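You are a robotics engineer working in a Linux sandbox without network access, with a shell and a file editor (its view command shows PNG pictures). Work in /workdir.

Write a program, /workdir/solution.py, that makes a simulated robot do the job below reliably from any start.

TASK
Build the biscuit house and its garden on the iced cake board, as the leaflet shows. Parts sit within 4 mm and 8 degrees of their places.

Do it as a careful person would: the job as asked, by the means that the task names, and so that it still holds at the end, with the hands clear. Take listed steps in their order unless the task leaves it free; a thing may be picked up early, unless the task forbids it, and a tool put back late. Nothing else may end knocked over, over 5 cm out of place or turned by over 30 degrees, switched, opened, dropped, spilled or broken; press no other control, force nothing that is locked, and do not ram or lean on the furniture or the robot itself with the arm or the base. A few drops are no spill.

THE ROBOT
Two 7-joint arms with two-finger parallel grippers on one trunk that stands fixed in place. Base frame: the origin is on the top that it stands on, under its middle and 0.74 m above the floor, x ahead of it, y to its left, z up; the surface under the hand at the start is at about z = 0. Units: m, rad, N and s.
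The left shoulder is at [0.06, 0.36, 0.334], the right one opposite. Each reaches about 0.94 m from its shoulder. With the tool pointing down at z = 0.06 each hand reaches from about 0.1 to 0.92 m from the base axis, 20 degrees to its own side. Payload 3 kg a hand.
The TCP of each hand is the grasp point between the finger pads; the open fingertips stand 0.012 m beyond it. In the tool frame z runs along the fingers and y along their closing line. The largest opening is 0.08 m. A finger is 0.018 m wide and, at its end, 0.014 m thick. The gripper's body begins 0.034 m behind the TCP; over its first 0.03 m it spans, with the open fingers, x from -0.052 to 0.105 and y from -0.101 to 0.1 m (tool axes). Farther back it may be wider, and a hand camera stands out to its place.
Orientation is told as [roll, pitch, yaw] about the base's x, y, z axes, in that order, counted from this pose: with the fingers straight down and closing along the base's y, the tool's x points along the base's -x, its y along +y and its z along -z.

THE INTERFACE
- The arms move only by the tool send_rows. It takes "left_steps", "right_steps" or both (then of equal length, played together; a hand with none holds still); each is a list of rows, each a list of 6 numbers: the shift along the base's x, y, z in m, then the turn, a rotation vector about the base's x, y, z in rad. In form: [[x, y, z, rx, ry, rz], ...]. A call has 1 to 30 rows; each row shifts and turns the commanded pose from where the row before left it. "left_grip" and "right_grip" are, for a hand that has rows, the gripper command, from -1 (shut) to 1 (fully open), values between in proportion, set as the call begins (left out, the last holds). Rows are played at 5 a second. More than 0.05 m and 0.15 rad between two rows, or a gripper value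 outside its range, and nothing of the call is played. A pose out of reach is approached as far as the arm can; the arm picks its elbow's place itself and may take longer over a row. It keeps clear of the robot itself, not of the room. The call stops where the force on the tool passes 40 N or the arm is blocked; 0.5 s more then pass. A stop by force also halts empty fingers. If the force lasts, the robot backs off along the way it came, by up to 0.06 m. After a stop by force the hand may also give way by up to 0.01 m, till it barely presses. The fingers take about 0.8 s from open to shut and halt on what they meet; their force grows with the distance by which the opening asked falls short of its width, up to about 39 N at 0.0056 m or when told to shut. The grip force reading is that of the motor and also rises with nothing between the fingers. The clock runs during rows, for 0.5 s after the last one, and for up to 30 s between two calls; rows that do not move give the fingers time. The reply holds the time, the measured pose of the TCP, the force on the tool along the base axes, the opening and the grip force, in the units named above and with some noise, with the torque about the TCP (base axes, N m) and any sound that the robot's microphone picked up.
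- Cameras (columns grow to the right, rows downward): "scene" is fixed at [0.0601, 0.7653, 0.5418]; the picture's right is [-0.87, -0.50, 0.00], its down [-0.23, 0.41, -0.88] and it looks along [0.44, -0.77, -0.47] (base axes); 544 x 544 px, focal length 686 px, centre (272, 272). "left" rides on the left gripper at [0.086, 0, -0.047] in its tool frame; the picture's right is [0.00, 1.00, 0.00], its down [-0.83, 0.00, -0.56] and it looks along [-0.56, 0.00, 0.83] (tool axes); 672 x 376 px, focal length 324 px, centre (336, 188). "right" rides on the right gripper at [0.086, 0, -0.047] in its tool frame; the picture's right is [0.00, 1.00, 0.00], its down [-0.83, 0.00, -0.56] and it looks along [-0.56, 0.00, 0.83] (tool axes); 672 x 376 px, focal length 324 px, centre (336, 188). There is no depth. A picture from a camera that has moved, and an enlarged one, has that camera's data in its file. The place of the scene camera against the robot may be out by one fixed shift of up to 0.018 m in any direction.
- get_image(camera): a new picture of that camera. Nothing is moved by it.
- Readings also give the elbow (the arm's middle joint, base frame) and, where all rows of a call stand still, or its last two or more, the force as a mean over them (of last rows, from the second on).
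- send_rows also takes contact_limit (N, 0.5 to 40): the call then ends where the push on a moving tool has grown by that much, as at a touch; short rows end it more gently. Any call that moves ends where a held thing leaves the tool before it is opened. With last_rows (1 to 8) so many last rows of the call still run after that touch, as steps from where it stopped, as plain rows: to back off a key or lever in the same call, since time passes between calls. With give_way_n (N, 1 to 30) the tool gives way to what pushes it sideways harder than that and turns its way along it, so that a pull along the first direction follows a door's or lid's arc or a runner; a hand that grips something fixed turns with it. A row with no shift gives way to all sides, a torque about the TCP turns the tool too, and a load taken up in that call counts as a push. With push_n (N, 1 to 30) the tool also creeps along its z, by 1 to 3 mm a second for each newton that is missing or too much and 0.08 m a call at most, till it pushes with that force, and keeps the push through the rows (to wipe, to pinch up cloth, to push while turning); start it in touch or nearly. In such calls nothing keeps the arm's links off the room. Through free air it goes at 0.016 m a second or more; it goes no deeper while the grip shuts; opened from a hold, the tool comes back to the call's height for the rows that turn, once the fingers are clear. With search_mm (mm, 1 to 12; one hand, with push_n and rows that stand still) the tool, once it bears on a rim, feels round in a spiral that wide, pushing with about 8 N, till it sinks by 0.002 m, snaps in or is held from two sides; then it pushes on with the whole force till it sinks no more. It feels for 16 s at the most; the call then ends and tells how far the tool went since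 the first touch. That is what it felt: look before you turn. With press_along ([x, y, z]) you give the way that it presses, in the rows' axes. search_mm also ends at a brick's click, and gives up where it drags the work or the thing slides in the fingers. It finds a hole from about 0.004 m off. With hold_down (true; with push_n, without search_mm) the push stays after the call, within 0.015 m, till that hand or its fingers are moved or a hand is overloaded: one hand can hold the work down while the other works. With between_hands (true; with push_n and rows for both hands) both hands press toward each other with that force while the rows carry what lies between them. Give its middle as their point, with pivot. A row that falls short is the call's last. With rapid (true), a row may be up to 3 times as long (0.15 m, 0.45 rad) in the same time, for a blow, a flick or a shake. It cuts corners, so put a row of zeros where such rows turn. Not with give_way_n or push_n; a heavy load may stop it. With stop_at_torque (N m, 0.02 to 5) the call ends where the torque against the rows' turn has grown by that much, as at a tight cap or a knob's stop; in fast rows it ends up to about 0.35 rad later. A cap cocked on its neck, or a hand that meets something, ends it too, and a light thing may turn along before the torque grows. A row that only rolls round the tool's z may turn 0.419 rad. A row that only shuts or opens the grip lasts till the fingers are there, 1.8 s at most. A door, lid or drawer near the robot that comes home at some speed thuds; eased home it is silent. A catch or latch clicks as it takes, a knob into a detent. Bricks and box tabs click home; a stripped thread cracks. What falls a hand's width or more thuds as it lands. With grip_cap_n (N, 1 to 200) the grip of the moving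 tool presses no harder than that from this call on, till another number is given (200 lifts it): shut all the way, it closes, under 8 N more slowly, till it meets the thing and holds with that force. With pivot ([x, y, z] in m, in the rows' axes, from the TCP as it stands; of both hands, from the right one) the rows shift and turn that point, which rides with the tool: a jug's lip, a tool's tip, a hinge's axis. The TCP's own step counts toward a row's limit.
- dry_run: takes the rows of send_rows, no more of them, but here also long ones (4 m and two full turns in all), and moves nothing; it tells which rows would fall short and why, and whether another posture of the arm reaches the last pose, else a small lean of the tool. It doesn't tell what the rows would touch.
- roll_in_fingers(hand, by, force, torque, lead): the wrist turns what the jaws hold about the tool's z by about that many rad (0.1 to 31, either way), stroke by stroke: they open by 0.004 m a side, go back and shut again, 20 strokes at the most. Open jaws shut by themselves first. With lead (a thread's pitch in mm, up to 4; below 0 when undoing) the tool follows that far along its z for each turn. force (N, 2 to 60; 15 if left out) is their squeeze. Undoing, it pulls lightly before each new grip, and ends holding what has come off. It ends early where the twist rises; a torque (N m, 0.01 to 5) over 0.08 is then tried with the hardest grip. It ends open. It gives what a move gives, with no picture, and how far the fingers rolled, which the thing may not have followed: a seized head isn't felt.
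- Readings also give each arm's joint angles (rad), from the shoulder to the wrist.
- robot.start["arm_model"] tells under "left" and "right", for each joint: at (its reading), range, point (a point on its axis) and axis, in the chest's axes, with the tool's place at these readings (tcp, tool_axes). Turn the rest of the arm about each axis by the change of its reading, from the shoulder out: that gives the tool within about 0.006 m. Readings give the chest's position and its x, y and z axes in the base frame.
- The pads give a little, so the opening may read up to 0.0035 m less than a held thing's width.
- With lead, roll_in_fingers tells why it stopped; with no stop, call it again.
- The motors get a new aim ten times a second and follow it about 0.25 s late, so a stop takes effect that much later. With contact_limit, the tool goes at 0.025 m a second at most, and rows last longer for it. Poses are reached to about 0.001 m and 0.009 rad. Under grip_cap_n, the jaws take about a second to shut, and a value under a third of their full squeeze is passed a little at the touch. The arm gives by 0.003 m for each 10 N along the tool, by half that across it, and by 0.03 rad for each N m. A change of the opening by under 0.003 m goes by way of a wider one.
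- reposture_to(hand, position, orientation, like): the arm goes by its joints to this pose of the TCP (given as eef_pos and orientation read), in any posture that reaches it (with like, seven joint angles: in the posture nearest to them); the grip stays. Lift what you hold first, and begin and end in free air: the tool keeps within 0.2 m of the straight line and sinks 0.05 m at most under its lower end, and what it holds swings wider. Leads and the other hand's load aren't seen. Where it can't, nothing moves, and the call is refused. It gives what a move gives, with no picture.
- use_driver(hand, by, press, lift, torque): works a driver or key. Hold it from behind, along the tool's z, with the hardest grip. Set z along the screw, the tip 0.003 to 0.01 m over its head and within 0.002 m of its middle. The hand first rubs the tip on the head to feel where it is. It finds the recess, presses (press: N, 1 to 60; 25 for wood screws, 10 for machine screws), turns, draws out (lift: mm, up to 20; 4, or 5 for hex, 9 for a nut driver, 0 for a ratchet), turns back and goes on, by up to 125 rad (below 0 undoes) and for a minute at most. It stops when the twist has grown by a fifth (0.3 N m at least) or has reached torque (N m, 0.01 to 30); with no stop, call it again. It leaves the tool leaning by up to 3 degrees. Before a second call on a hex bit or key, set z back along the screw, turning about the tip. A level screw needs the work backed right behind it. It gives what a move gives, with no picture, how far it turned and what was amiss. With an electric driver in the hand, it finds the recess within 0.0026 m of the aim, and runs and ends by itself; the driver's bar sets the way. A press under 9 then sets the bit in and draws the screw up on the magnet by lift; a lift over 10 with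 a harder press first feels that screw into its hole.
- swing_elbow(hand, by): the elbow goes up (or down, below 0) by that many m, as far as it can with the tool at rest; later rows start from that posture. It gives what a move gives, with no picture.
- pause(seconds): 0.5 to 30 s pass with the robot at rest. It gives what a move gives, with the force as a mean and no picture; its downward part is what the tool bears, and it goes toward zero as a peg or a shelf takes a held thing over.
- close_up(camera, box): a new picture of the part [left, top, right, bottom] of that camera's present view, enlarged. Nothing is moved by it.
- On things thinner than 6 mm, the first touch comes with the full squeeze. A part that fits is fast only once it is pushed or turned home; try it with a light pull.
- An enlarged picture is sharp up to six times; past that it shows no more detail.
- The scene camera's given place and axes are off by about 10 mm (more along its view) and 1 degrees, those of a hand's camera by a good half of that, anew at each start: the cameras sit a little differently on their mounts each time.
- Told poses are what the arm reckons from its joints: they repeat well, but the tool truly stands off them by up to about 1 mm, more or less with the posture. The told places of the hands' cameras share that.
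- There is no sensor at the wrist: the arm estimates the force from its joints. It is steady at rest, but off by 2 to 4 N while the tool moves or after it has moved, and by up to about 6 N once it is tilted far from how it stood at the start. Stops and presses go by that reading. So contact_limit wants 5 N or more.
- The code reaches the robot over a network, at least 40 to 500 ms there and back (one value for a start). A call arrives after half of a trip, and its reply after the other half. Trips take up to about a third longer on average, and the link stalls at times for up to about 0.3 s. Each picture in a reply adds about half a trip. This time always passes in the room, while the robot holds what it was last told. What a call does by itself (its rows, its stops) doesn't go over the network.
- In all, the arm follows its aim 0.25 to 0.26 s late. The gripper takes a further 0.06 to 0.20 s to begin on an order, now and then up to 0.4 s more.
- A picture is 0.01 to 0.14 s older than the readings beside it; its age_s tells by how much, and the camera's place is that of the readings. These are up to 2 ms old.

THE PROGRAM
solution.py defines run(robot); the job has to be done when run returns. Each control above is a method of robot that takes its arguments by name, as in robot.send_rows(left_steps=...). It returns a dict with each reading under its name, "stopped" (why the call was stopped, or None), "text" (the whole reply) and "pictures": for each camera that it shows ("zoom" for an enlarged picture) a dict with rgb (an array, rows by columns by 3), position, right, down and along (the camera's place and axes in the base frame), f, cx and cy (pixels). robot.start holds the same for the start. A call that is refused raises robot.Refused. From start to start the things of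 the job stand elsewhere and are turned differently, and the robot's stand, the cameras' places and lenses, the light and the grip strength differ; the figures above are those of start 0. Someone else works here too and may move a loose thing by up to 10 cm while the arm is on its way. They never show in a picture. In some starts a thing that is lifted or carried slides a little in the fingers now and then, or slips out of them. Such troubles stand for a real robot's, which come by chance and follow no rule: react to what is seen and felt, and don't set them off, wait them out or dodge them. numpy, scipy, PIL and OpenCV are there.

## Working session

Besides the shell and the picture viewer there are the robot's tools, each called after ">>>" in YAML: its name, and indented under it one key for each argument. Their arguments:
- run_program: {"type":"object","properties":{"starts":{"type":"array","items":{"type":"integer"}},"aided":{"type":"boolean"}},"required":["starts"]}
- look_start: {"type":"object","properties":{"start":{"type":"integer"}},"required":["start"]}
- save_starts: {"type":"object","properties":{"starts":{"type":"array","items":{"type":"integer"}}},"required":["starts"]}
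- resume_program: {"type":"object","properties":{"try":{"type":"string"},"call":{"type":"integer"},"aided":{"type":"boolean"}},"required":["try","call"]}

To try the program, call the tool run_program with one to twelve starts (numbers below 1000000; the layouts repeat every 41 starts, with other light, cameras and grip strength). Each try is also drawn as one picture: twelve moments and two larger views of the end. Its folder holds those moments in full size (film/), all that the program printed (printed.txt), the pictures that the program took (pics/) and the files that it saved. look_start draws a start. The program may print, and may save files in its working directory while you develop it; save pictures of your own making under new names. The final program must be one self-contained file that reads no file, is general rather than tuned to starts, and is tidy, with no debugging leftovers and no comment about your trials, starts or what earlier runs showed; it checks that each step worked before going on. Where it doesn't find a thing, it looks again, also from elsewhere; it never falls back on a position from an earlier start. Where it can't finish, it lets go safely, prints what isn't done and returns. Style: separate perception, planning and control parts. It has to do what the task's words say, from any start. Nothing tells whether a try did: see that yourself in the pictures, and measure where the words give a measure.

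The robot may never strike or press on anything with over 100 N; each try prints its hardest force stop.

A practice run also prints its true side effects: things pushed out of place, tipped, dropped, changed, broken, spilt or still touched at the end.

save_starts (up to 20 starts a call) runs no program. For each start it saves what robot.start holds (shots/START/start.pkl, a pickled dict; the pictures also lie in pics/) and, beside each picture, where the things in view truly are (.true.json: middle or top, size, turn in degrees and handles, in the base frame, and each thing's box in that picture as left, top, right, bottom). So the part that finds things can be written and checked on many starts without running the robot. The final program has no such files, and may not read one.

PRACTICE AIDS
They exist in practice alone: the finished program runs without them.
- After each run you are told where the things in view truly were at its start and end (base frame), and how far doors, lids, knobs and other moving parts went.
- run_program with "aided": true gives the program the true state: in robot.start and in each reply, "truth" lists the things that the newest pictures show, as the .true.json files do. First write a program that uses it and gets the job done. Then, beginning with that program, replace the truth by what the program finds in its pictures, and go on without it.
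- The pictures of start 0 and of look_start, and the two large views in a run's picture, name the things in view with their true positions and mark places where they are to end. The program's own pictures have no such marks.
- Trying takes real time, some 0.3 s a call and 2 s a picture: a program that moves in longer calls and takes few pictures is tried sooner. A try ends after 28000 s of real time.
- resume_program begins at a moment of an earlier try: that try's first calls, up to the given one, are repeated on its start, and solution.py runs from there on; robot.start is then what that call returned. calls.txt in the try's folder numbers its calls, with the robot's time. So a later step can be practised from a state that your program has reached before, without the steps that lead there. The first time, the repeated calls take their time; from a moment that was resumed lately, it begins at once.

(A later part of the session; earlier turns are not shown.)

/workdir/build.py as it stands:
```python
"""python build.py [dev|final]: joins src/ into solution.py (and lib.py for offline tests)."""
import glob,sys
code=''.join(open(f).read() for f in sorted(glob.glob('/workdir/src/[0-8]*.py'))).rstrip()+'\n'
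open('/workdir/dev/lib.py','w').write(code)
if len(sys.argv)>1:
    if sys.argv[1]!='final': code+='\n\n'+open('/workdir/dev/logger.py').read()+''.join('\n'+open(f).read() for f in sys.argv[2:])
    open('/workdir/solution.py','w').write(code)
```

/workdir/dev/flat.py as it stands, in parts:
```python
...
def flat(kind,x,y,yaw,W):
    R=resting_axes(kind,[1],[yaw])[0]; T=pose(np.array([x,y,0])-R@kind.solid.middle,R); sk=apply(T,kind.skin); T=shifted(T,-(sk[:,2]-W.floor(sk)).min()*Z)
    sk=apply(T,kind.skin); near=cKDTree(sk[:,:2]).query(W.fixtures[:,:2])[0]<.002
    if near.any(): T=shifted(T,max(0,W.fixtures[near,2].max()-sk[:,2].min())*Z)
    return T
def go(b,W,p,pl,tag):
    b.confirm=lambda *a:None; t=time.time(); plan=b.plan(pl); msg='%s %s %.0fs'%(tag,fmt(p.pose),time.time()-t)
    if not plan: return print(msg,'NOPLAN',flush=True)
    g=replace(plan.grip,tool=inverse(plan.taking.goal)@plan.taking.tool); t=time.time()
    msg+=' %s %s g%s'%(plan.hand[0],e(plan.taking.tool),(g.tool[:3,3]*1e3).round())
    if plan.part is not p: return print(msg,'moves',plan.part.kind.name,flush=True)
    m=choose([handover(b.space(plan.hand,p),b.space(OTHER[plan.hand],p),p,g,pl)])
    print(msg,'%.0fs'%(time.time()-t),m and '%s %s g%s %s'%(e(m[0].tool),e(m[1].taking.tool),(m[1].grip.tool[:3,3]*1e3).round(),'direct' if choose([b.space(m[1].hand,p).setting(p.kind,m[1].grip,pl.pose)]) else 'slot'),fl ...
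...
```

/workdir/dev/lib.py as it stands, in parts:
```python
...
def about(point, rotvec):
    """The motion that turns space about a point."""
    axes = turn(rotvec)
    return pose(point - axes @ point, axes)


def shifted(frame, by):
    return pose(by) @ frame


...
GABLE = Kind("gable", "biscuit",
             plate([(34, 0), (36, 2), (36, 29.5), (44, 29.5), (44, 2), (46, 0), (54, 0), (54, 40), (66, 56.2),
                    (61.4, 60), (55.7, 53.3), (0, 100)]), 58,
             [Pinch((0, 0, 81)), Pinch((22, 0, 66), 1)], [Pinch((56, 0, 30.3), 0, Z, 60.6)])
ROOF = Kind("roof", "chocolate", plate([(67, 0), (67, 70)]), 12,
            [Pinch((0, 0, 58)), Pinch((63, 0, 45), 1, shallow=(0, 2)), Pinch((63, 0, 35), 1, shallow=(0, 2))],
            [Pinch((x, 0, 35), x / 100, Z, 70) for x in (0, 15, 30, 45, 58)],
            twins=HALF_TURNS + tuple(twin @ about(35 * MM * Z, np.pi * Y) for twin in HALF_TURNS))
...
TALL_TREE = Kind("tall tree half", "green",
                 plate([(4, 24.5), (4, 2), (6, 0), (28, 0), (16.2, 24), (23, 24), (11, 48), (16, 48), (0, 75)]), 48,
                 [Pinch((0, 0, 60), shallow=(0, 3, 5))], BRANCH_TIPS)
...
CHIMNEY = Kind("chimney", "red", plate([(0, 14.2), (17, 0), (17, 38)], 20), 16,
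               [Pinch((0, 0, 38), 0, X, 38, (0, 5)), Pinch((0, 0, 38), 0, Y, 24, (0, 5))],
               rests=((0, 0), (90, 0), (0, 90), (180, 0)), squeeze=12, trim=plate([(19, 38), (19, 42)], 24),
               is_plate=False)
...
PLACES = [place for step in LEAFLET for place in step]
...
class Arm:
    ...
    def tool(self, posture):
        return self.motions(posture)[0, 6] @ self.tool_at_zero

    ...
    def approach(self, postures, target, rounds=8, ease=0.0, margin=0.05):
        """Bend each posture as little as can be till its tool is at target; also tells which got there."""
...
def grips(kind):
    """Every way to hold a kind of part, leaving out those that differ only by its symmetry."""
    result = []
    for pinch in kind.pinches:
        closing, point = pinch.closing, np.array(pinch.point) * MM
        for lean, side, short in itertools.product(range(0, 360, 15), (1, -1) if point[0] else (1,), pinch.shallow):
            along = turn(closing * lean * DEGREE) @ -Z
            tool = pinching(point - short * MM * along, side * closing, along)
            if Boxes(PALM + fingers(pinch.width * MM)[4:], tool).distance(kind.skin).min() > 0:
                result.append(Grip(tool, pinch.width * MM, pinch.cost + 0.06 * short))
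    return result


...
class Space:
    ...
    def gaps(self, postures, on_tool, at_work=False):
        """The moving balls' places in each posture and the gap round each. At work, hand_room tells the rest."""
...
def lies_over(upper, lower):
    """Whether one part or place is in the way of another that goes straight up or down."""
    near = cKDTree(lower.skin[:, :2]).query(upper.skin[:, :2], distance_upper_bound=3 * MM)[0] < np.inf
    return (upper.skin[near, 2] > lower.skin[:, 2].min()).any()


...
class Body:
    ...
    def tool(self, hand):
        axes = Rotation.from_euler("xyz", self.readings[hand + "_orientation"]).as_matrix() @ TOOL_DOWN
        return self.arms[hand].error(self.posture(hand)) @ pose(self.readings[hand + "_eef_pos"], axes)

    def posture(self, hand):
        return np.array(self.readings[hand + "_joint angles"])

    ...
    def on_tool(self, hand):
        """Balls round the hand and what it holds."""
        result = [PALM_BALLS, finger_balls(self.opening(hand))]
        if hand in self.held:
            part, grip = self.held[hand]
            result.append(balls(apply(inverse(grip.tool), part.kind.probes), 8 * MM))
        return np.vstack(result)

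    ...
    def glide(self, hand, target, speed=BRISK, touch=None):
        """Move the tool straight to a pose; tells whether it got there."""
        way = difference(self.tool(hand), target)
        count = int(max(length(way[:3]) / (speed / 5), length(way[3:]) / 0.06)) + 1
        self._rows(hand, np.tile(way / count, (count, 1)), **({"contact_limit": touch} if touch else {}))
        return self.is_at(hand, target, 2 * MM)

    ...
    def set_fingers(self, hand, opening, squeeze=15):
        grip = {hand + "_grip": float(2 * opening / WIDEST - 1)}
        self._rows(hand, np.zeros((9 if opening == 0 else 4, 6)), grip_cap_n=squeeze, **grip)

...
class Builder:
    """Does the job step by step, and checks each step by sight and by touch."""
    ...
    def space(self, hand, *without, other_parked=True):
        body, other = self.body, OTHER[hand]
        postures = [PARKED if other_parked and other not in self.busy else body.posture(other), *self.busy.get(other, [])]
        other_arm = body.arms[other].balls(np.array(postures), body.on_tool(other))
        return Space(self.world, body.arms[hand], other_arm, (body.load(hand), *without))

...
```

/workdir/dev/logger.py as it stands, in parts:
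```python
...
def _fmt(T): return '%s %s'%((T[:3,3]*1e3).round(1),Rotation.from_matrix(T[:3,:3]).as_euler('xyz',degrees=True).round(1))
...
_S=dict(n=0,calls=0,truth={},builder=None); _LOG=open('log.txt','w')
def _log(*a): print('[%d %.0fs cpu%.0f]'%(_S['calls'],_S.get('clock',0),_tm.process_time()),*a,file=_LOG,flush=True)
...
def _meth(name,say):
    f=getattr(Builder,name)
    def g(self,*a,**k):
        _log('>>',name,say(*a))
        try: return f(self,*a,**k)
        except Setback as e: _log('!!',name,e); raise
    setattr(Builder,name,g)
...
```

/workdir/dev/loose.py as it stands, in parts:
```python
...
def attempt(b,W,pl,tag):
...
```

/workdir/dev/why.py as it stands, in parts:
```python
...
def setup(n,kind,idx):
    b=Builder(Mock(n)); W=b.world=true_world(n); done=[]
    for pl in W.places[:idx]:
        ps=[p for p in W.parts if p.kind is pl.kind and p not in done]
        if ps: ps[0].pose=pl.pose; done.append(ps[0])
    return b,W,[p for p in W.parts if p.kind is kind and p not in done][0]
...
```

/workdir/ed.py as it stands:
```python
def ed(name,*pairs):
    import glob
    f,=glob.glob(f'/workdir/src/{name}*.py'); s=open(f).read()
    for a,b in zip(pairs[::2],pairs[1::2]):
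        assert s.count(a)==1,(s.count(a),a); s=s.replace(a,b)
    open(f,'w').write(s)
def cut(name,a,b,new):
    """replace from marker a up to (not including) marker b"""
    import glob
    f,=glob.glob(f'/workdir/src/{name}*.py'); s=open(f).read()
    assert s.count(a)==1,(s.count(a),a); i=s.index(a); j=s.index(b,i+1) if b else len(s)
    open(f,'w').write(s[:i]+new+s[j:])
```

```bash
cd /workdir && cat > /tmp/e.py <<'E'
from ed import *
ed('40','pinch.cost + 0.06 * short))','pinch.cost + 0.12 * short))')
E
python - < /tmp/e.py; cat > dev/drop.py <<'E'
# harness: every plate is dropped once, shortly after its lift
_take0=Builder.take; _dropped=set(); _skip=set(); _dead=[]
def _take1(self,t):
    _take0(self,t); rng=_S.setdefault('rng',np.random.default_rng(int(abs(self.world.board[0,3])*1e7)))
    if t.part.kind.is_plate and t.place and t.place not in _dropped:
        _dropped.add(t.place)
        if rng.random()<_P:
            b=self.body; T=b.tool(t.hand); up=shifted(T,rng.uniform(0,.06)*Z); b.glide(t.hand,up)
            for _ in range(30):
                U=shifted(about(up[:3,3],Z*rng.uniform(-.5,.5))@up,np.r_[rng.uniform(-.06,.04),rng.uniform(-.08,.08),0]); q,ok=b.arms[t.hand].approach(b.posture(t.hand)[None],U,14)
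                if ok[0] and self.space(t.hand).gaps(np.linspace(b.posture(t.hand),q[0],8),b.on_tool(t.hand))[1].min()>.004: b.glide(t.hand,U); break
            _log('DROP',t.part.kind.name,_fmt(t.part.pose)); b.set_fingers(t.hand,t.grip.width+.02); b.set_fingers(t.hand,0)
Builder.take=_take1
_plan0=Builder.plan
def _plan1(self,pl):
    r=_plan0(self,pl) if self.tries[pl]<7 else None
    if not r: _skip.add(pl); _log('SKIP',pl.kind.name); print('SKIP')
    return r
Builder.plan=_plan1
_filled0=Builder.is_filled
def _needs(self,pl):
    return [o for o in self.world.places[:self.world.places.index(pl)] if o.kind is not pl.kind and lies_over(pl,o)] if pl.kind in (ROOF,CHIMNEY,GABLE,TALL_TREE) else []
Builder.is_filled=lambda self,pl: pl in _skip or pl.kind.is_round or any(o in _skip or any(u in _skip for u in _needs(self,o)) for o in _needs(self,pl)) or _filled0(self,pl)
_meth('hand_over',lambda t:t.hand)
_P=0.6
E
python build.py && python build.py dev dev/drop.py
```

```text
(no output)
```

>>> run_program:
  starts: [3,12,15,17]
  aided: true

```text
start 3: the simulator could not run this start; take another

start 12: the simulator could not run this start; take another

start 15: the simulator could not run this start; take another

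start 17: the simulator could not run this start; take another
```

```bash
cat /tmp/a.txt; ps aux --sort=-rss | head -3 | cut -c1-150; free -m | head -2; kill -- -$(cat /tmp/bash_jobs.1000/a6713dd5da43/pid); sleep 1; cat /tmp/bash_jobs.1000/a6713dd5da43/std*
```

```text
import 99 99
views 204 204
cal 210 239
slots 243 243
stock 326 434
del 323 434
USER       PID %CPU %MEM    VSZ   RSS TTY      STAT START   TIME COMMAND
               total        used        free      shared  buff/cache   available
Mem:            3984        1619        2099          13         495        2365
```

```bash
cd /workdir && cat > dev/prof.py <<'E'
import sys,resource; sys.path.insert(0,'/workdir/dev')
from flat import *
from loose import attempt
import cProfile,pstats,signal
def h(*a): raise KeyboardInterrupt
def prof(f,limit,least=2):
    signal.signal(signal.SIGALRM,h); signal.alarm(limit); pr=cProfile.Profile(); pr.enable()
    try: f()
    except KeyboardInterrupt: print('TIMEOUT')
    signal.alarm(0); pr.disable()
    for (f,l,nm),(cc,nc,tt,ct,_) in sorted(pstats.Stats(pr).stats.items(),key=lambda x:-x[1][3]):
        if 'lib.py' in f and ct>least: print(nm,l,nc,'%.0f'%ct,end=' | ')
    print('MB',resource.getrusage(0).ru_maxrss//1024,flush=True)
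if __name__=='__main__':
    n=int(sys.argv[1]); idx=int(sys.argv[2]); b,W,p=setup(n,PLACES[idx][0],idx)
    if len(sys.argv)>4: p.pose=flat(p.kind,*eval(sys.argv[4]),W)
    prof(lambda:go(b,W,p,W.places[idx],'f') if p.kind.is_plate else attempt(b,W,W.places[idx],'x'),int(sys.argv[3]),8)
E
python dev/prof.py 35 15 150 > /tmp/a.txt & python dev/prof.py 0 13 150 "(.305,-.23,-90)"; wait; cat /tmp/a.txt
```

```text
TIMEOUT
plan 2010 1 150 | plan_transfer 1498 1 150 | choose 1131 3 150 | cheapest 1115 15439 150 | with_both_hands 1515 1122 144 | option 1487 83308 135 | sharing 1202 11971 133 | distance 196 74902 90 | skin 207 10965 31 | stance 1287 10388 14 | option 1329 9670 10 | <genexpr> 211 831820 8 | MB 268
TIMEOUT
plan 2010 1 150 | choose 1131 7 150 | cheapest 1115 116696 150 | option 1329 113140 127 | regrip 1403 28833 126 | stance 1287 95644 102 | plan_removal 1530 1 97 | coming 1323 137444 83 | hand_room 1239 140750 79 | plan_transfer 1498 2 53 | approach 523 7527 45 | ease 1249 12179 42 | room 1254 68393 40 | distance 196 686893 38 | floor_room 1233 152929 29 | postures 551 2524 28 | direct 1503 2 23 | transfer 1354 3469 23 | option 1345 31139 20 | stand_distance 486 155059 19 | room 634 142880 17 | <genexpr> 1304 6392 12 | turn_vector 48 117638 12 | gaps 1266 2130 10 | motions 492 119751 8 | MB 137
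```

```bash
cd /workdir && for r in runs/022*; do echo $r; grep -E 'DROP|SKIP|!! adv|>> hand_over|>> take|REFUSED|search' $r/log.txt | grep -v -E 'gumdrop|chimney|brought|grip \[ ?-?[0-9]+\. +-?0\. ' | sed -E 's/ +/ /g; s/\[ /[/g; s/ [0-9]+s cpu[0-9]+\]/]/; s/ q \[.*//; s/ rough.*//; s/(DROP [a-z]+).*/\1/; s/advance //' | cut -c1-110 | grep -v 'slipped'; done
```

```text
runs/022_start12
[114] DROP gable
[125] search gable [463.9 231.1 24.7] [90.2 -0.7 -67.6] sup 0.95 n 996
[143] DROP gable
[153] search gable [487.9 362.1 18.8] [86.7 -10.9 -69.8] sup 0.97 n 1281
[162] SKIP gable
[172] SKIP gable
[181] DROP door
[193] search door [298.6 -201.7 9.7] [0. 0.2 79.6] sup 0.90 n 199
[251] !! it met something on the way down
[258] !! it has slid in the fingers
[265] !! it has slid in the fingers
[275] !! it has slid in the fingers
[284] !! it has slid in the fingers
[316] DROP short
[327] search short tree half [427.1 -300. 9.8] [0.1 0.1 94.5] sup 0.91 n 279
[359] DROP tall
[371] search tall tree half [476.1 -333.7 21.2] [0.1 0.2 77.4] sup 0.95 n 417
[396] DROP tall
[406] search tall tree half [446.4 -239.6 9.6] [-0.1 0.1 105.7] sup 0.88 n 345
runs/022_start15
[91] DROP wall
[105] search wall None
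[150] search wall None
[150] SKIP wall
[158] search wall None
[200] search wall [275.7 295.5 0.8] [-1.8 -1.3 -90.3] sup 0.60 n 323
[221] DROP door
[231] search wall None
[231] search door [332.4 -191.8 9.8] [0. 0.1 88.7] sup 0.88 n 208
[276] search wall None
[306] search wall None
[346] search wall None
[355] DROP short
[365] search wall None
[365] search short tree half [388.4 -156.7 27.6] [-4.1 -39.3 87.6] sup 0.67 n 198
[404] search wall None
[412] !! the short tree half is not where it was
[420] search wall None
[420] search short tree half [388.8 -155.8 27.7] [-4.5 -37.5 87.3] sup 0.65 n 194
[460] search wall [269.4 297.7 35.5] [114.2 0.4 90.2] sup 0.97 n 1133
runs/022_start17
[69] DROP wall
[79] search wall [258.4 92.2 24.9] [90.6 -0. 76.4] sup 0.95 n 888
[99] DROP wall
[109] search wall [195.7 104.7 3.4] [90.3 -0.2 -84.6] sup 0.98 n 1114
[121] >> take right [196. 104.8 2.9] [90. -0. -84.4] grip [53. -11. 29.] tool [0. 0. 96.]
[130] >> hand_over right
[166] >> take left [259.1 92.5 24.4] [89.7 -0. 76.5] grip [54. -12. 29.] tool [0. 30. -110.]
[178] >> hand_over left
[187] search wall [268.5 78.9 -4.3] [5.2 -0.4 74.8] sup 0.64 n 203
[286] SKIP wall
[323] DROP short
[333] search short tree half [417.6 -528. 27.4] [108.7 0.1 -86.3] sup 0.94 n 521
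[356] DROP short
[366] search short tree half [423.3 -350.8 24.4] [0. -10.9 -92.4] sup 0.69 n 209
[421] >> take right [417.2 -527.8 28.5] [109.6 -1.4 -86.5] grip [0. -11. 1.] tool [1. 20. -176.]
runs/022_start3
[71] DROP wall
[86] search wall [282.9 359.6 9.7] [-0. 0.1 119. ] sup 0.98 n 532
[163] DROP gable
[173] search gable [415.1 231.5 9.7] [-0. -0. -68.6] sup 0.95 n 760
[193] >> take right [304.5 -240.4 9.9] [-0.6 0.6 90. ] grip [0. -3. 29.] tool [-1. 29. -0.]
[214] >> take right [304.6 -239.7 10. ] [-0.3 0.1 89.9] grip [0. -3. 29.] tool [-0. 30. -0.]
[217] REFUSED it found no way there; nothing moved [-0.077 -0.155 0.834 2.405 -0.99 1.51 0.963] [0.1 -1.23 0.0
[218] REFUSED it found no way there; nothing moved [0.026 -0.689 0.417 2.342 -0.489 1.705 0.546] [0.1 -1.23 0.
[219] REFUSED it found no way there; nothing moved [0.058 -0.962 0.223 2.311 -0.232 1.801 0.326] [0.1 -1.23 0.
[300] >> take left [269.3 -360. 9.8] [0.2 -0. -14.4] grip [0. -1. 41.] tool [-0. 15. 76.]
[331] DROP short
[345] search short tree half [378.6 -280.5 6.1] [9.3 14.8 63.5] sup 0.74 n 123
[354] DROP short
[364] search short tree half [428.9 -288. 10.1] [0. 0. -178.1] sup 0.64 n 68
[392] SKIP short tree half
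[404] search short tree half [412.9 -270.1 20.7] [-16.9 -3.1 179.1] sup 0.72 n 128
[404] search short tree half [381.9 -276.5 10. ] [-0. 0. -96.7] sup 0.60 n 83
[424] !! the short tree half is not where it was
[434] search short tree half [420.8 -278.3 10. ] [0.1 -0. -25.6] sup 0.62 n 61
[450] SKIP short tree half
[458] search short tree half [401.1 -290.7 14.5] [17.1 -0.9 -159.2] sup 0.88 n 128
[458] search short tree half [434.6 -294.2 10.3] [9.3 -8.5 -129.9] sup 0.64 n 102
```

```bash
cd /workdir && wc -l src/* && cat src/40_plan.py
```

```text
   215 src/00_head.py
   194 src/10_kit.py
   153 src/20_robot.py
   536 src/30_see.py
   453 src/40_plan.py
   135 src/50_body.py
   408 src/60_task.py
  2094 total
# ======================================================================================
# Planning
# ======================================================================================
# An option is a generator: it yields its costs, the quickly reckoned ones first, and returns its
# result, or None once it turns out not to work. Only the cheapest option is ever worked on.

HEADWAY = 0.25  # taken off an option's cost for each hard test that it passes, which shortens the search
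GAPE = 16 * MM  # by how much the fingers are wider than a part as they come
EASE = 7 * MM  # and as they leave
APART = 0.12  # how far the hands go straight to and from a part that passes between them
MEETING = np.array([0.36, 0, 0.33])  # where they meet
AS_IT_IS = (np.eye(4),)
SIDESTEPS = [0.07 * Z, 0.16 * Z] + [0.11 * way + rise * Z for way in (X, -X, Y, -Y) for rise in (0, 0.07)]
SPANS = (0.75, 1, 1.3, 1.7, 2.2)  # how far a camera may be from a thing, as a share of the distance wished for


def cheapest(options):
    """The option that is the cheapest of several."""
    heap, spent = [(0, number, option) for number, option in enumerate(options)], 0
    while heap:
        cost, number, option = heapq.heappop(heap)
        if cost > spent:
            yield cost - spent
            spent = cost
        try:
            heapq.heappush(heap, (cost + next(option), number, option))
        except StopIteration as end:
            if end.value is not None:
                yield cost - spent
                return end.value


def choose(options):
    """The result of the cheapest option that works, or None."""
    best = cheapest(options)
    while True:
        try:
            next(best)
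        except StopIteration as end:
            return end.value


def anyhow(goal):
    return True


@dataclass
class Grip:
    tool: np.ndarray  # in the part's frame
    width: float
    cost: float = 0
    sweep: float = 0  # how far one finger pushes the part along before the other meets it


@dataclass
class Stance:
    """A tool pose at a part, the straight ways to and from it, and the arm's postures before, at and after it."""
    tool: np.ndarray
    opening: float
    way_in: np.ndarray
    way_out: np.ndarray
    postures: np.ndarray
    goal: np.ndarray = None  # the part's pose once the fingers have shut on it, or let go of it


@dataclass
class Transfer:
    hand: str
    part: Part
    grip: Grip
    taking: Stance
    place: Part = None  # without one, the part is to be put aside
    suits: callable = anyhow  # in a pose for which this holds


def pinching(pads, closing, along):
    """The tool's pose from the middle of its pads and the directions of its fingers."""
    return pose(pads, np.column_stack([np.cross(closing, along), closing, along])) @ pose(-PAD)


@lru_cache(maxsize=None)
def grips(kind):
    """Every way to hold a kind of part, leaving out those that differ only by its symmetry."""
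    result = []
    for pinch in kind.pinches:
        closing, point = pinch.closing, np.array(pinch.point) * MM
        for lean, side, short in itertools.product(range(0, 360, 15), (1, -1) if point[0] else (1,), pinch.shallow):
            along = turn(closing * lean * DEGREE) @ -Z
            tool = pinching(point - short * MM * along, side * closing, along)
            if Boxes(PALM + fingers(pinch.width * MM)[4:], tool).distance(kind.skin).min() > 0:
                result.append(Grip(tool, pinch.width * MM, pinch.cost + 0.12 * short))
    return result


def edge_grips(kind):
    """Ways to hold a plate across its edges from over its face, with the fingertips more or less deep."""
    for pinch, lean, side, depth in itertools.product(kind.edge_pinches, range(-30, 31, 15), (1, -1), (6, 1.5)):
        along = turn(pinch.closing * lean * DEGREE) @ Y
        tool = pinching(np.array(pinch.point) * MM, side * pinch.closing, along)
        tips = Boxes(fingers(0), tool).corners()[:, 1].max()
        yield Grip(shifted(tool, (depth * MM - tips) * Y), pinch.width * MM, pinch.cost + abs(lean) / 40 - depth / 10 + 0.6)


def sharing(held, grip):
    """Option: for one hand to come and take a part with a grip, and for the one that held it to leave."""
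    giver = Boxes(PALM + fingers(held.width) + fingers(held.width + EASE), held.tool)
    taker, room = Boxes(PALM + fingers(grip.width + GAPE), grip.tool).skin(7 * MM), 1
    for back, way in itertools.product(np.linspace(0, APART, 9), (-grip.tool[:3, 2], held.tool[:3, 2])):
        room = min(room, giver.distance(taker + back * way).min())
        if room < 6 * MM:
            return None
    yield 4 * max(0, 1 - room / 0.025) ** 2 - HEADWAY
    return grip


def snatches(part):
    """Ways to hold a round part as if it were a ball, with the fingers closing on the level."""
    for yaw, pitch, short, sweep in itertools.product(range(0, 360, 15), range(-30, 46, 15), (3, 7), (0, -25, 25)):
        axes = pointing(yaw, pitch)
        tool = inverse(part.pose) @ pose(part.middle - axes @ (PAD + short * MM * Z), axes)
        yield Grip(tool, part.kind.pinches[0].width * MM, 1 + 0.06 * short + 0.03 * abs(sweep), sweep * MM)


class Space:
    """The free space of one arm, between the room, the parts and the balls of the other arm."""

    def __init__(self, world, arm, other_arm, without):
        """other_arm holds its balls as it stands, and then in the postures that it is about to take."""
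        self.world, self.arm, self.in_sight = world, arm, other_arm[0]
        shoulder, rest = np.split(other_arm, [np.sum(arm.links == 0)], axis=1)
        self.other_arm = np.vstack([*shoulder, *(rest + (0, 0, 0, 0.02))])
        self.tree = cKDTree(world.cloud(*without))
        self.cloud = np.vstack([self.tree.data, apply(world.board, RIMS)])

    def floor_room(self, tool, opening):
        """The least gaps between the hand and what lies under it, and the robot's stand."""
        skin, spare = hand_skin(opening)
        skin = apply(tool, skin)
        return self.world.supports.distance(skin).min(), (self.arm.stand_distance(skin) + spare).min()

    def hand_room(self, tool, opening):
        """The least gap round the hand, by its exact shape; below zero it may be less than told."""
        room = min(*self.floor_room(tool, opening), self.world.room(apply(tool, hand_skin(opening)[0])).min() - 4 * MM)
        if room < 0:
            return room
        x, y, z = tool[:3, :3].T @ self.cloud.T - (tool[:3, 3] @ tool[:3, :3])[:, None]
        by_fingers = (np.abs(x) < 0.02) & (np.abs(y) < opening / 2 + 0.036) & (z < 0.02)
        by_palm = (np.abs(x - 0.03) < 0.095) & (np.abs(y) < 0.115) & (z < -0.022)
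        return Boxes(PALM + fingers(opening), tool).distance(self.cloud[by_fingers | by_palm]).min(initial=min(room, 0.01))

    def ease(self, tool, opening):
        """More room for a hand that is nearly clear: a twist about the vertical and a change of grip, or None."""
        def changes(values):
            return about(apply(tool, PAD), values[0] * Z), about(PAD, values[1] * Y) @ pose(values[2] * X)

        def room(values):
            twist, change = changes(values)
            return min(self.hand_room(twist @ tool @ change, opening), 4 * MM)

        limits, values = np.array([7 * DEGREE, 8 * DEGREE, 3.5 * MM]), np.zeros(3)
        if not (-0.02 if self.floor_room(tool, opening)[1] < 0 else -3 * MM) < room(values) < 2.5 * MM:
            return None
        for share in (0.6, 0.4, 0.15):
            steps = np.array(list(itertools.product((0, -share, share), repeat=3))) * limits
            values = max(np.clip(values + steps, -limits, limits), key=room)
        return changes(values)

    def gaps(self, postures, on_tool, at_work=False):
        """The moving balls' places in each posture and the gap round each. At work, hand_room tells the rest."""
        bulk = self.arm.balls(postures, on_tool)
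        links = np.r_[self.arm.links, np.full(len(on_tool), 6)]
        centres, radii = bulk[:, links > 0, :3], bulk[:, links > 0, 3]

        def to_balls(others):
            return length(centres[:, :, None] - others[:, None, :, :3]) - others[:, None, :, 3]

        gaps = np.minimum(self.world.supports.distance(centres), self.arm.stand_distance(centres))
        low = centres[..., 2] - radii < self.tree.maxes[2] + 0.04
        gaps[low] = np.minimum(gaps[low], self.tree.query(centres[low], eps=0.03, distance_upper_bound=0.11)[0])
        if at_work:
            gaps[:, -len(on_tool):] = 1
        may_meet = links[links > 0, None] >= links[links < 2] + 4
        gaps = np.min([gaps, self.world.room(centres), to_balls(self.other_arm[None]).min(2),
                       to_balls(bulk[:, links < 2]).min(2, initial=1, where=may_meet)], 0) - radii
        for refused in self.arm.refused:
            gaps = np.minimum(gaps, 0.1 * length(postures - refused)[:, None] - 0.015)
        return centres, gaps

    def stance(self, tool, widths, way_in, way_out):
        """Option: to come to a tool pose and to leave it, with the fingers open by widths on the two ways."""
        tilt = angle(tool[:3, 2], -Z)
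        if tilt > 95 * DEGREE:
            return None
        yield tilt ** 2
        room, on_the_way = 1, [(shifted(tool, share * way), width) for share in (0.15, 0.4, 0.7, 1)
                               for width, way in zip(widths, (way_in, way_out))]
        for passed, width in [(tool, width) for width in np.linspace(max(widths), min(widths), 4)] + on_the_way:
            room = min(room, self.hand_room(passed, width))
            if room < 0.6 * MM:
                return None
        yield 2 * max(0, 1 - room / (4.5 * MM)) ** 2 - HEADWAY
        postures = self.arm.postures(tool)[:8]
        for hope in (-0.06, -0.025, -0.008, np.inf):  # how near to a free posture it must come for the search to go on
            if not len(postures):
                break
            (entries, enters), (exits, leaves) = (self.arm.approach(postures, shifted(tool, way)) for way in (way_in, way_out))
            passed = np.vstack([entries, postures, exits])
            room = self.gaps(passed, PALM_BALLS, at_work=True)[1].min(1).reshape(3, -1).min(0)
            room = np.where(enters & leaves, room, np.minimum(room, 0) - 0.02)
            costs = self.arm.strain(passed).reshape(3, -1).max(0) + np.maximum(0, 1 - room / 0.03) ** 2
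            costs[room < 4 * MM] = np.inf
            if costs.min() < np.inf:
                yield costs.min() - HEADWAY
                return Stance(tool, max(widths), way_in, way_out, passed[costs.argmin()::len(postures)])
            if room.max() < hope:
                break
            yield 0.5
            postures = self.arm.variants(postures[room.argmax()], tool)

    def taking(self, part, grip, twins=None):
        """Option: to take a part from where it is, with a grip or one that is the same by its symmetry."""
        lift = part.pose[:3, 2] * (max(part.kind.sinks, 25) + 35) * MM if part.stands else 0.04 * Z
        span = grip.width + 2 * abs(grip.sweep)

        def coming(tool, gape, from_above):
            yield 0.6 * (gape < GAPE) + 1.5 * from_above
            if not from_above or angle(tool[:3, 2], -Z) > 25 * DEGREE:
                widths = min(span + gape, WIDEST), grip.width
                return (yield from self.stance(tool, widths, lift if from_above else -0.065 * tool[:3, 2], lift))

        def option(twin, eased):
            yield 0.5 * eased
            swept = Part(part.kind, part.pose @ pose(grip.sweep * (twin @ grip.tool)[:3, 1]))
            if grip.sweep and self.world.floor(swept.points).max() > self.world.floor(part.middle):
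                return None
            tool = swept.pose @ twin @ grip.tool
            if changes := self.ease(tool, span + GAPE) if eased else 2 * AS_IT_IS:
                twist, change = changes
                stance = yield from cheapest(coming(twist @ tool @ change, gape, from_above)
                                             for gape in (GAPE, EASE) for from_above in (False, True))
                return stance and replace(stance, goal=twist @ swept.pose)

        return cheapest(option(twin, eased) for twin in twins or part.kind.twins for eased in {False, not part.stands})

    def setting(self, kind, grip, goal, twins=None):
        """Option: to set a held part down in a goal pose or in one that looks the same, or to let it go just above."""
        def option(twin, short):
            yield short
            tool = shifted(goal @ twin @ grip.tool, short * MM * Z)
            widths = grip.width, min(grip.width + EASE, WIDEST)
            stance = yield from self.stance(tool, widths, (kind.sinks + 45) * MM * Z, -0.07 * tool[:3, 2])
            return stance and replace(stance, goal=goal @ twin)

        return cheapest(option(twin, short) for twin in twins or kind.twins for short in (0, 2, 4))

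    def transfer(self, part, grip, place):
        """Option: to take a part and set it down in its place with one grip."""
        tilt = max(min(angle((frame @ twin @ grip.tool)[:3, 2], -Z) for twin in part.kind.twins)
                   for frame in (part.pose, place.pose))
        if tilt > 95 * DEGREE:
            return None
        yield grip.cost + 0.5 * tilt ** 2
        if (yield from self.setting(part.kind, grip, place.pose)):
            taking = yield from self.taking(part, grip)
            return taking and Transfer(self.arm.hand, part, grip, taking, place)

    @cached_property
    def free_spots(self):
        """A few level spots with nothing near, spread over the work area."""
        grid = apply(self.world.board, np.insert(np.mgrid[-0.24:0.14:0.01, -0.4:0.4:0.01].reshape(2, -1).T, 2, 0, 1))
        grid[:, 2] = self.world.floor(grid)
        level = np.all([self.world.floor(grid + 0.022 * way) == grid[:, 2] for way in (X + Y, X - Y, Y - X, -X - Y)], 0)
        grid = grid[level & (self.tree.query(grid)[0] > 0.04)]
        spots = []
        for point in sorted(grid, key=lambda point: length(point - self.world.board[:3, 3])):
            if all(length(point - other) > 0.09 for other in spots):
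                spots.append(point)
        return spots[:8]

    def laying(self, kind, grip, suits):
        """Option: to put a held part on a free spot in a pose that suits, as nearly upright as can be."""
        def on_spot(point, yaw, pitch):
            axes = pointing(yaw, pitch) @ grip.tool[:3, :3].T
            goal = pose(point - axes @ kind.solid.middle * (1, 1, 0) - (kind.skin @ axes[2]).min() * Z, axes)
            if suits(goal):
                return (yield from self.setting(kind, grip, goal, AS_IT_IS))

        def leaning(pitch):
            yield 6 * angle(pointing(0, pitch) @ grip.tool[2, :3], Z)
            return (yield from cheapest(on_spot(point, yaw, pitch) for point in self.free_spots for yaw in range(0, 360, 45)))

        return cheapest(map(leaning, range(-60, 61, 15)))

    def aside(self, kind, grip, suits):
        """Option: to put a held part aside in a pose that suits; a plate goes into an empty slot."""
        def in_slot(slot):
            yield slot.kind is not kind
            points = apply(slot.pose, kind.probes[kind.probes[:, 2] > 20 * MM])
            if self.tree.query(points)[0].min() > 8 * MM:
                stance = yield from self.setting(kind, grip, slot.pose)
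                return stance if stance and suits(slot.pose) else None

        return cheapest(map(in_slot, self.world.slots)) if kind.is_plate else self.laying(kind, grip, suits)

    def regrip(self, part, grip, suits, twins=None):
        """Option: to take a part and put it aside in a pose that suits."""
        yield grip.cost + 2 * angle(grip.tool[:3, 2], -Z)
        taking = yield from self.taking(part, grip, twins)
        if taking and (yield from self.aside(part.kind, grip, suits)):
            return Transfer(self.arm.hand, part, grip, taking, suits=suits)

    def viewpoint(self, posture, points, wish, distance):
        """Option: a posture from which the camera sees points; wish gives the cost of each direction of view."""
        blockers = np.vstack([self.in_sight, balls(self.tree.data, 0.7 * GRAIN)])
        blockers = blockers[cKDTree(points).query(blockers[:, :3], distance_upper_bound=0.02)[0] > 0.012]
        on_tool = np.vstack([PALM_BALLS, finger_balls(WIDEST), finger_balls(0.02)])

        def option(bearing, dip, span):
            axes = pointing(bearing, dip - angle(CAMERA[:3, 2], -X) / DEGREE)
            direction = axes @ CAMERA[:3, 2]
            yield wish(direction) + abs(np.log(span))
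            eye = points.mean(0) - span * distance * direction
            tool = pose(eye - axes @ CAMERA[:3, 3], axes)
            yield 3 * hidden(eye, points, blockers).mean()
            found = self.arm.postures(tool)[:8]
            found = found[self.gaps(found, on_tool)[1].min(1) > 0.025] if len(found) else found
            if len(found):
                costs = 0.5 * self.arm.strain(found) + 0.03 * np.abs(found - posture).max(1)
                yield costs.min() - HEADWAY
                return (self.arm.hand, found[costs.argmin()]) if self.route(posture, found[costs.argmin()], on_tool, 2) else None

        return cheapest(itertools.starmap(option, itertools.product(range(0, 360, 15), range(10, 86, 15), SPANS)))

    def route(self, start, end, on_tool, effort=4):
        """Postures that lead from start to end with the joints turning evenly between them, or None.

        With more effort it tries more detours and narrower gaps.
        """
        places, gaps = self.gaps(np.array([start, end]), on_tool)

        def free(postures, margin):
            centres, room = self.gaps(postures, on_tool)
            near_ends = gaps - 2 * MM + 0.3 * np.maximum(0, length(centres[:, None] - places) - 0.05)
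            return (room > np.minimum(margin, near_ends.min(1))).all(1)

        def passable(first, second, margin):
            way = np.linspace(first, second, 2 + int(np.abs(second - first) @ (30, 30, 20, 25, 12, 14, 6)))
            return free(way[len(way) // 8::len(way) // 4 + 1], margin).all() and free(way, margin).all()

        stops = [start, end, PARKED]
        for posture, by in itertools.product((start, end), SIDESTEPS):
            stops.append(self.arm.approach(posture[None], shifted(self.arm.tool(posture), by), margin=0.15)[0][0])
        stops = np.array(stops)
        for margin, extra in ((0.03, 0), (0.022, 30), (0.014, 40), (0.008, 40))[:effort]:
            first, second = RANDOM.choice(stops, (2, 8 * extra + 1))
            between = first + RANDOM.random((len(first), 1)) * (second - first + 0.5 * RANDOM.normal(size=first.shape))
            between = np.clip(between, self.arm.range[0] + 0.15, self.arm.range[1] - 0.15)
            stops = np.vstack([stops, between[free(between, margin)][:extra]])
            heap, unreached = [(0, 0, [0])], set(np.flatnonzero(free(stops, margin)))
            while heap:
                _, cost, path = heapq.heappop(heap)
                if path[-1] not in unreached or len(path) > 1 and not passable(*stops[path[-2:]], margin):
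                    continue
                if path[-1] == 1:
                    return list(stops[path[1:]])
                unreached.remove(path[-1])
                for node in unreached:
                    further = cost + 0.3 + length(stops[node] - stops[path[-1]])
                    heapq.heappush(heap, (further + 1.5 * length(end - stops[node]), further, path + [node]))
        return None


def handover(giver, taker, part, held, place):
    """Option: to pass a held part to the other hand so that it can be set down; gives a Stance and a Transfer."""
    def meeting(grip, turns):
        yield 0.1 * length(turns)
        first, second = held.tool[:3, 2], grip.tool[:3, 2]
        inward = unit(taker.arm.points[0] - giver.arm.points[0])
        upright = Rotation.align_vectors([-Z, inward], unit(np.array([first + second, first - second])))[0]
        axes = turn(turns) @ upright.as_matrix()
        frame = pose(MEETING - axes @ part.kind.solid.middle, axes)
        widths = held.width, min(held.width + EASE, WIDEST)
        giving = yield from giver.stance(frame @ held.tool, widths, 0 * Z, -APART * axes @ first)
        if giving:
            beside = Space(taker.world, taker.arm, giver.arm.balls(giving.postures, PALM_BALLS[:0]), [part])
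            taking = yield from beside.stance(frame @ grip.tool, (grip.width + GAPE, grip.width), -APART * axes @ second, 0 * Z)
            return taking and (giving, Transfer(taker.arm.hand, part, grip, replace(taking, goal=frame), place))

    def option(grip, direct):
        yield grip.cost + 3 * (not direct)
        setting = taker.setting(part.kind, grip, place.pose) if direct else taker.aside(part.kind, grip, anyhow)
        if (yield from sharing(held, grip)) and (yield from setting):
            turns = np.array(list(itertools.product((0, -25, 25), (0, -25, 25), (0, -35, 35, -70, 70)))) * DEGREE
            return (yield from cheapest(meeting(grip, one) for one in turns))

    return cheapest(option(replace(grip, tool=twin @ grip.tool), direct)
                    for grip in grips(part.kind) for twin in part.kind.twins for direct in {False, bool(place)})


def plan_transfer(spaces, place):
    """Choose a part, a hand and a grip that fill a place, or else that put the part where it is better taken from.

    spaces holds, for each part that may be used, the free spaces of both arms without it.
    """
    def direct(parts):
        return choose(space.transfer(stand_in, grip, place) for part, stand_in in parts
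                      for space in spaces[part] for grip in grips(place.kind))

    def is_better(part, verdicts, goal):
        tilt, key = angle(goal[:3, 2], Z), tuple(np.round(part.kind.middle(goal)[:2], 2))
        if not part.kind.is_plate and angle(part.pose[:3, 2], Z) > 50 * DEGREE:
            return tilt < angle(part.pose[:3, 2], Z) - 50 * DEGREE
        if tilt < 20 * DEGREE and key not in verdicts:
            verdicts[key] = direct([(part, Part(part.kind, goal))])
        return tilt < 20 * DEGREE and verdicts[key]

    def with_both_hands(part, grip, giver, taker):
        yield grip.cost
        taking = yield from giver.taking(part, grip)
        if taking and (yield from handover(giver, taker, part, grip, place)):
            return Transfer(giver.arm.hand, part, grip, taking)

    suits = {part: partial(is_better, part, {}) for part in spaces}
    transfer = (direct(zip(spaces, spaces))
                or choose(space.regrip(part, grip, suits[part])
                          for part in spaces for space in spaces[part] for grip in grips(place.kind))
                or choose(with_both_hands(part, grip, *pair) for part in spaces
                          for pair in itertools.permutations(spaces[part]) for grip in edge_grips(place.kind)))
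    return transfer and replace(transfer, place=place)


def plan_removal(spaces, part):
    """Choose a hand and a grip that take a part well away from where it is."""
    def is_away(goal):
        return length(part.kind.middle(goal) - part.middle) > 0.08

    ways = [(grip, None) for grip in grips(part.kind)]
    if part.kind.is_round:
        ways += [(grip, AS_IT_IS) for grip in snatches(part)]
    return choose(space.regrip(part, grip, is_away, twins) for space in spaces for grip, twins in ways)


def crowding(part, place, other):
    """How likely it is that one part hinders the hand in bringing another to its place."""
    return other.skin[:, 2].max() - min(length(other.middle - one.middle) for one in [part] + [place] * (not other.stands))


def lies_over(upper, lower):
    """Whether one part or place is in the way of another that goes straight up or down."""
    near = cKDTree(lower.skin[:, :2]).query(upper.skin[:, :2], distance_upper_bound=3 * MM)[0] < np.inf
    return (upper.skin[near, 2] > lower.skin[:, 2].min()).any()
```

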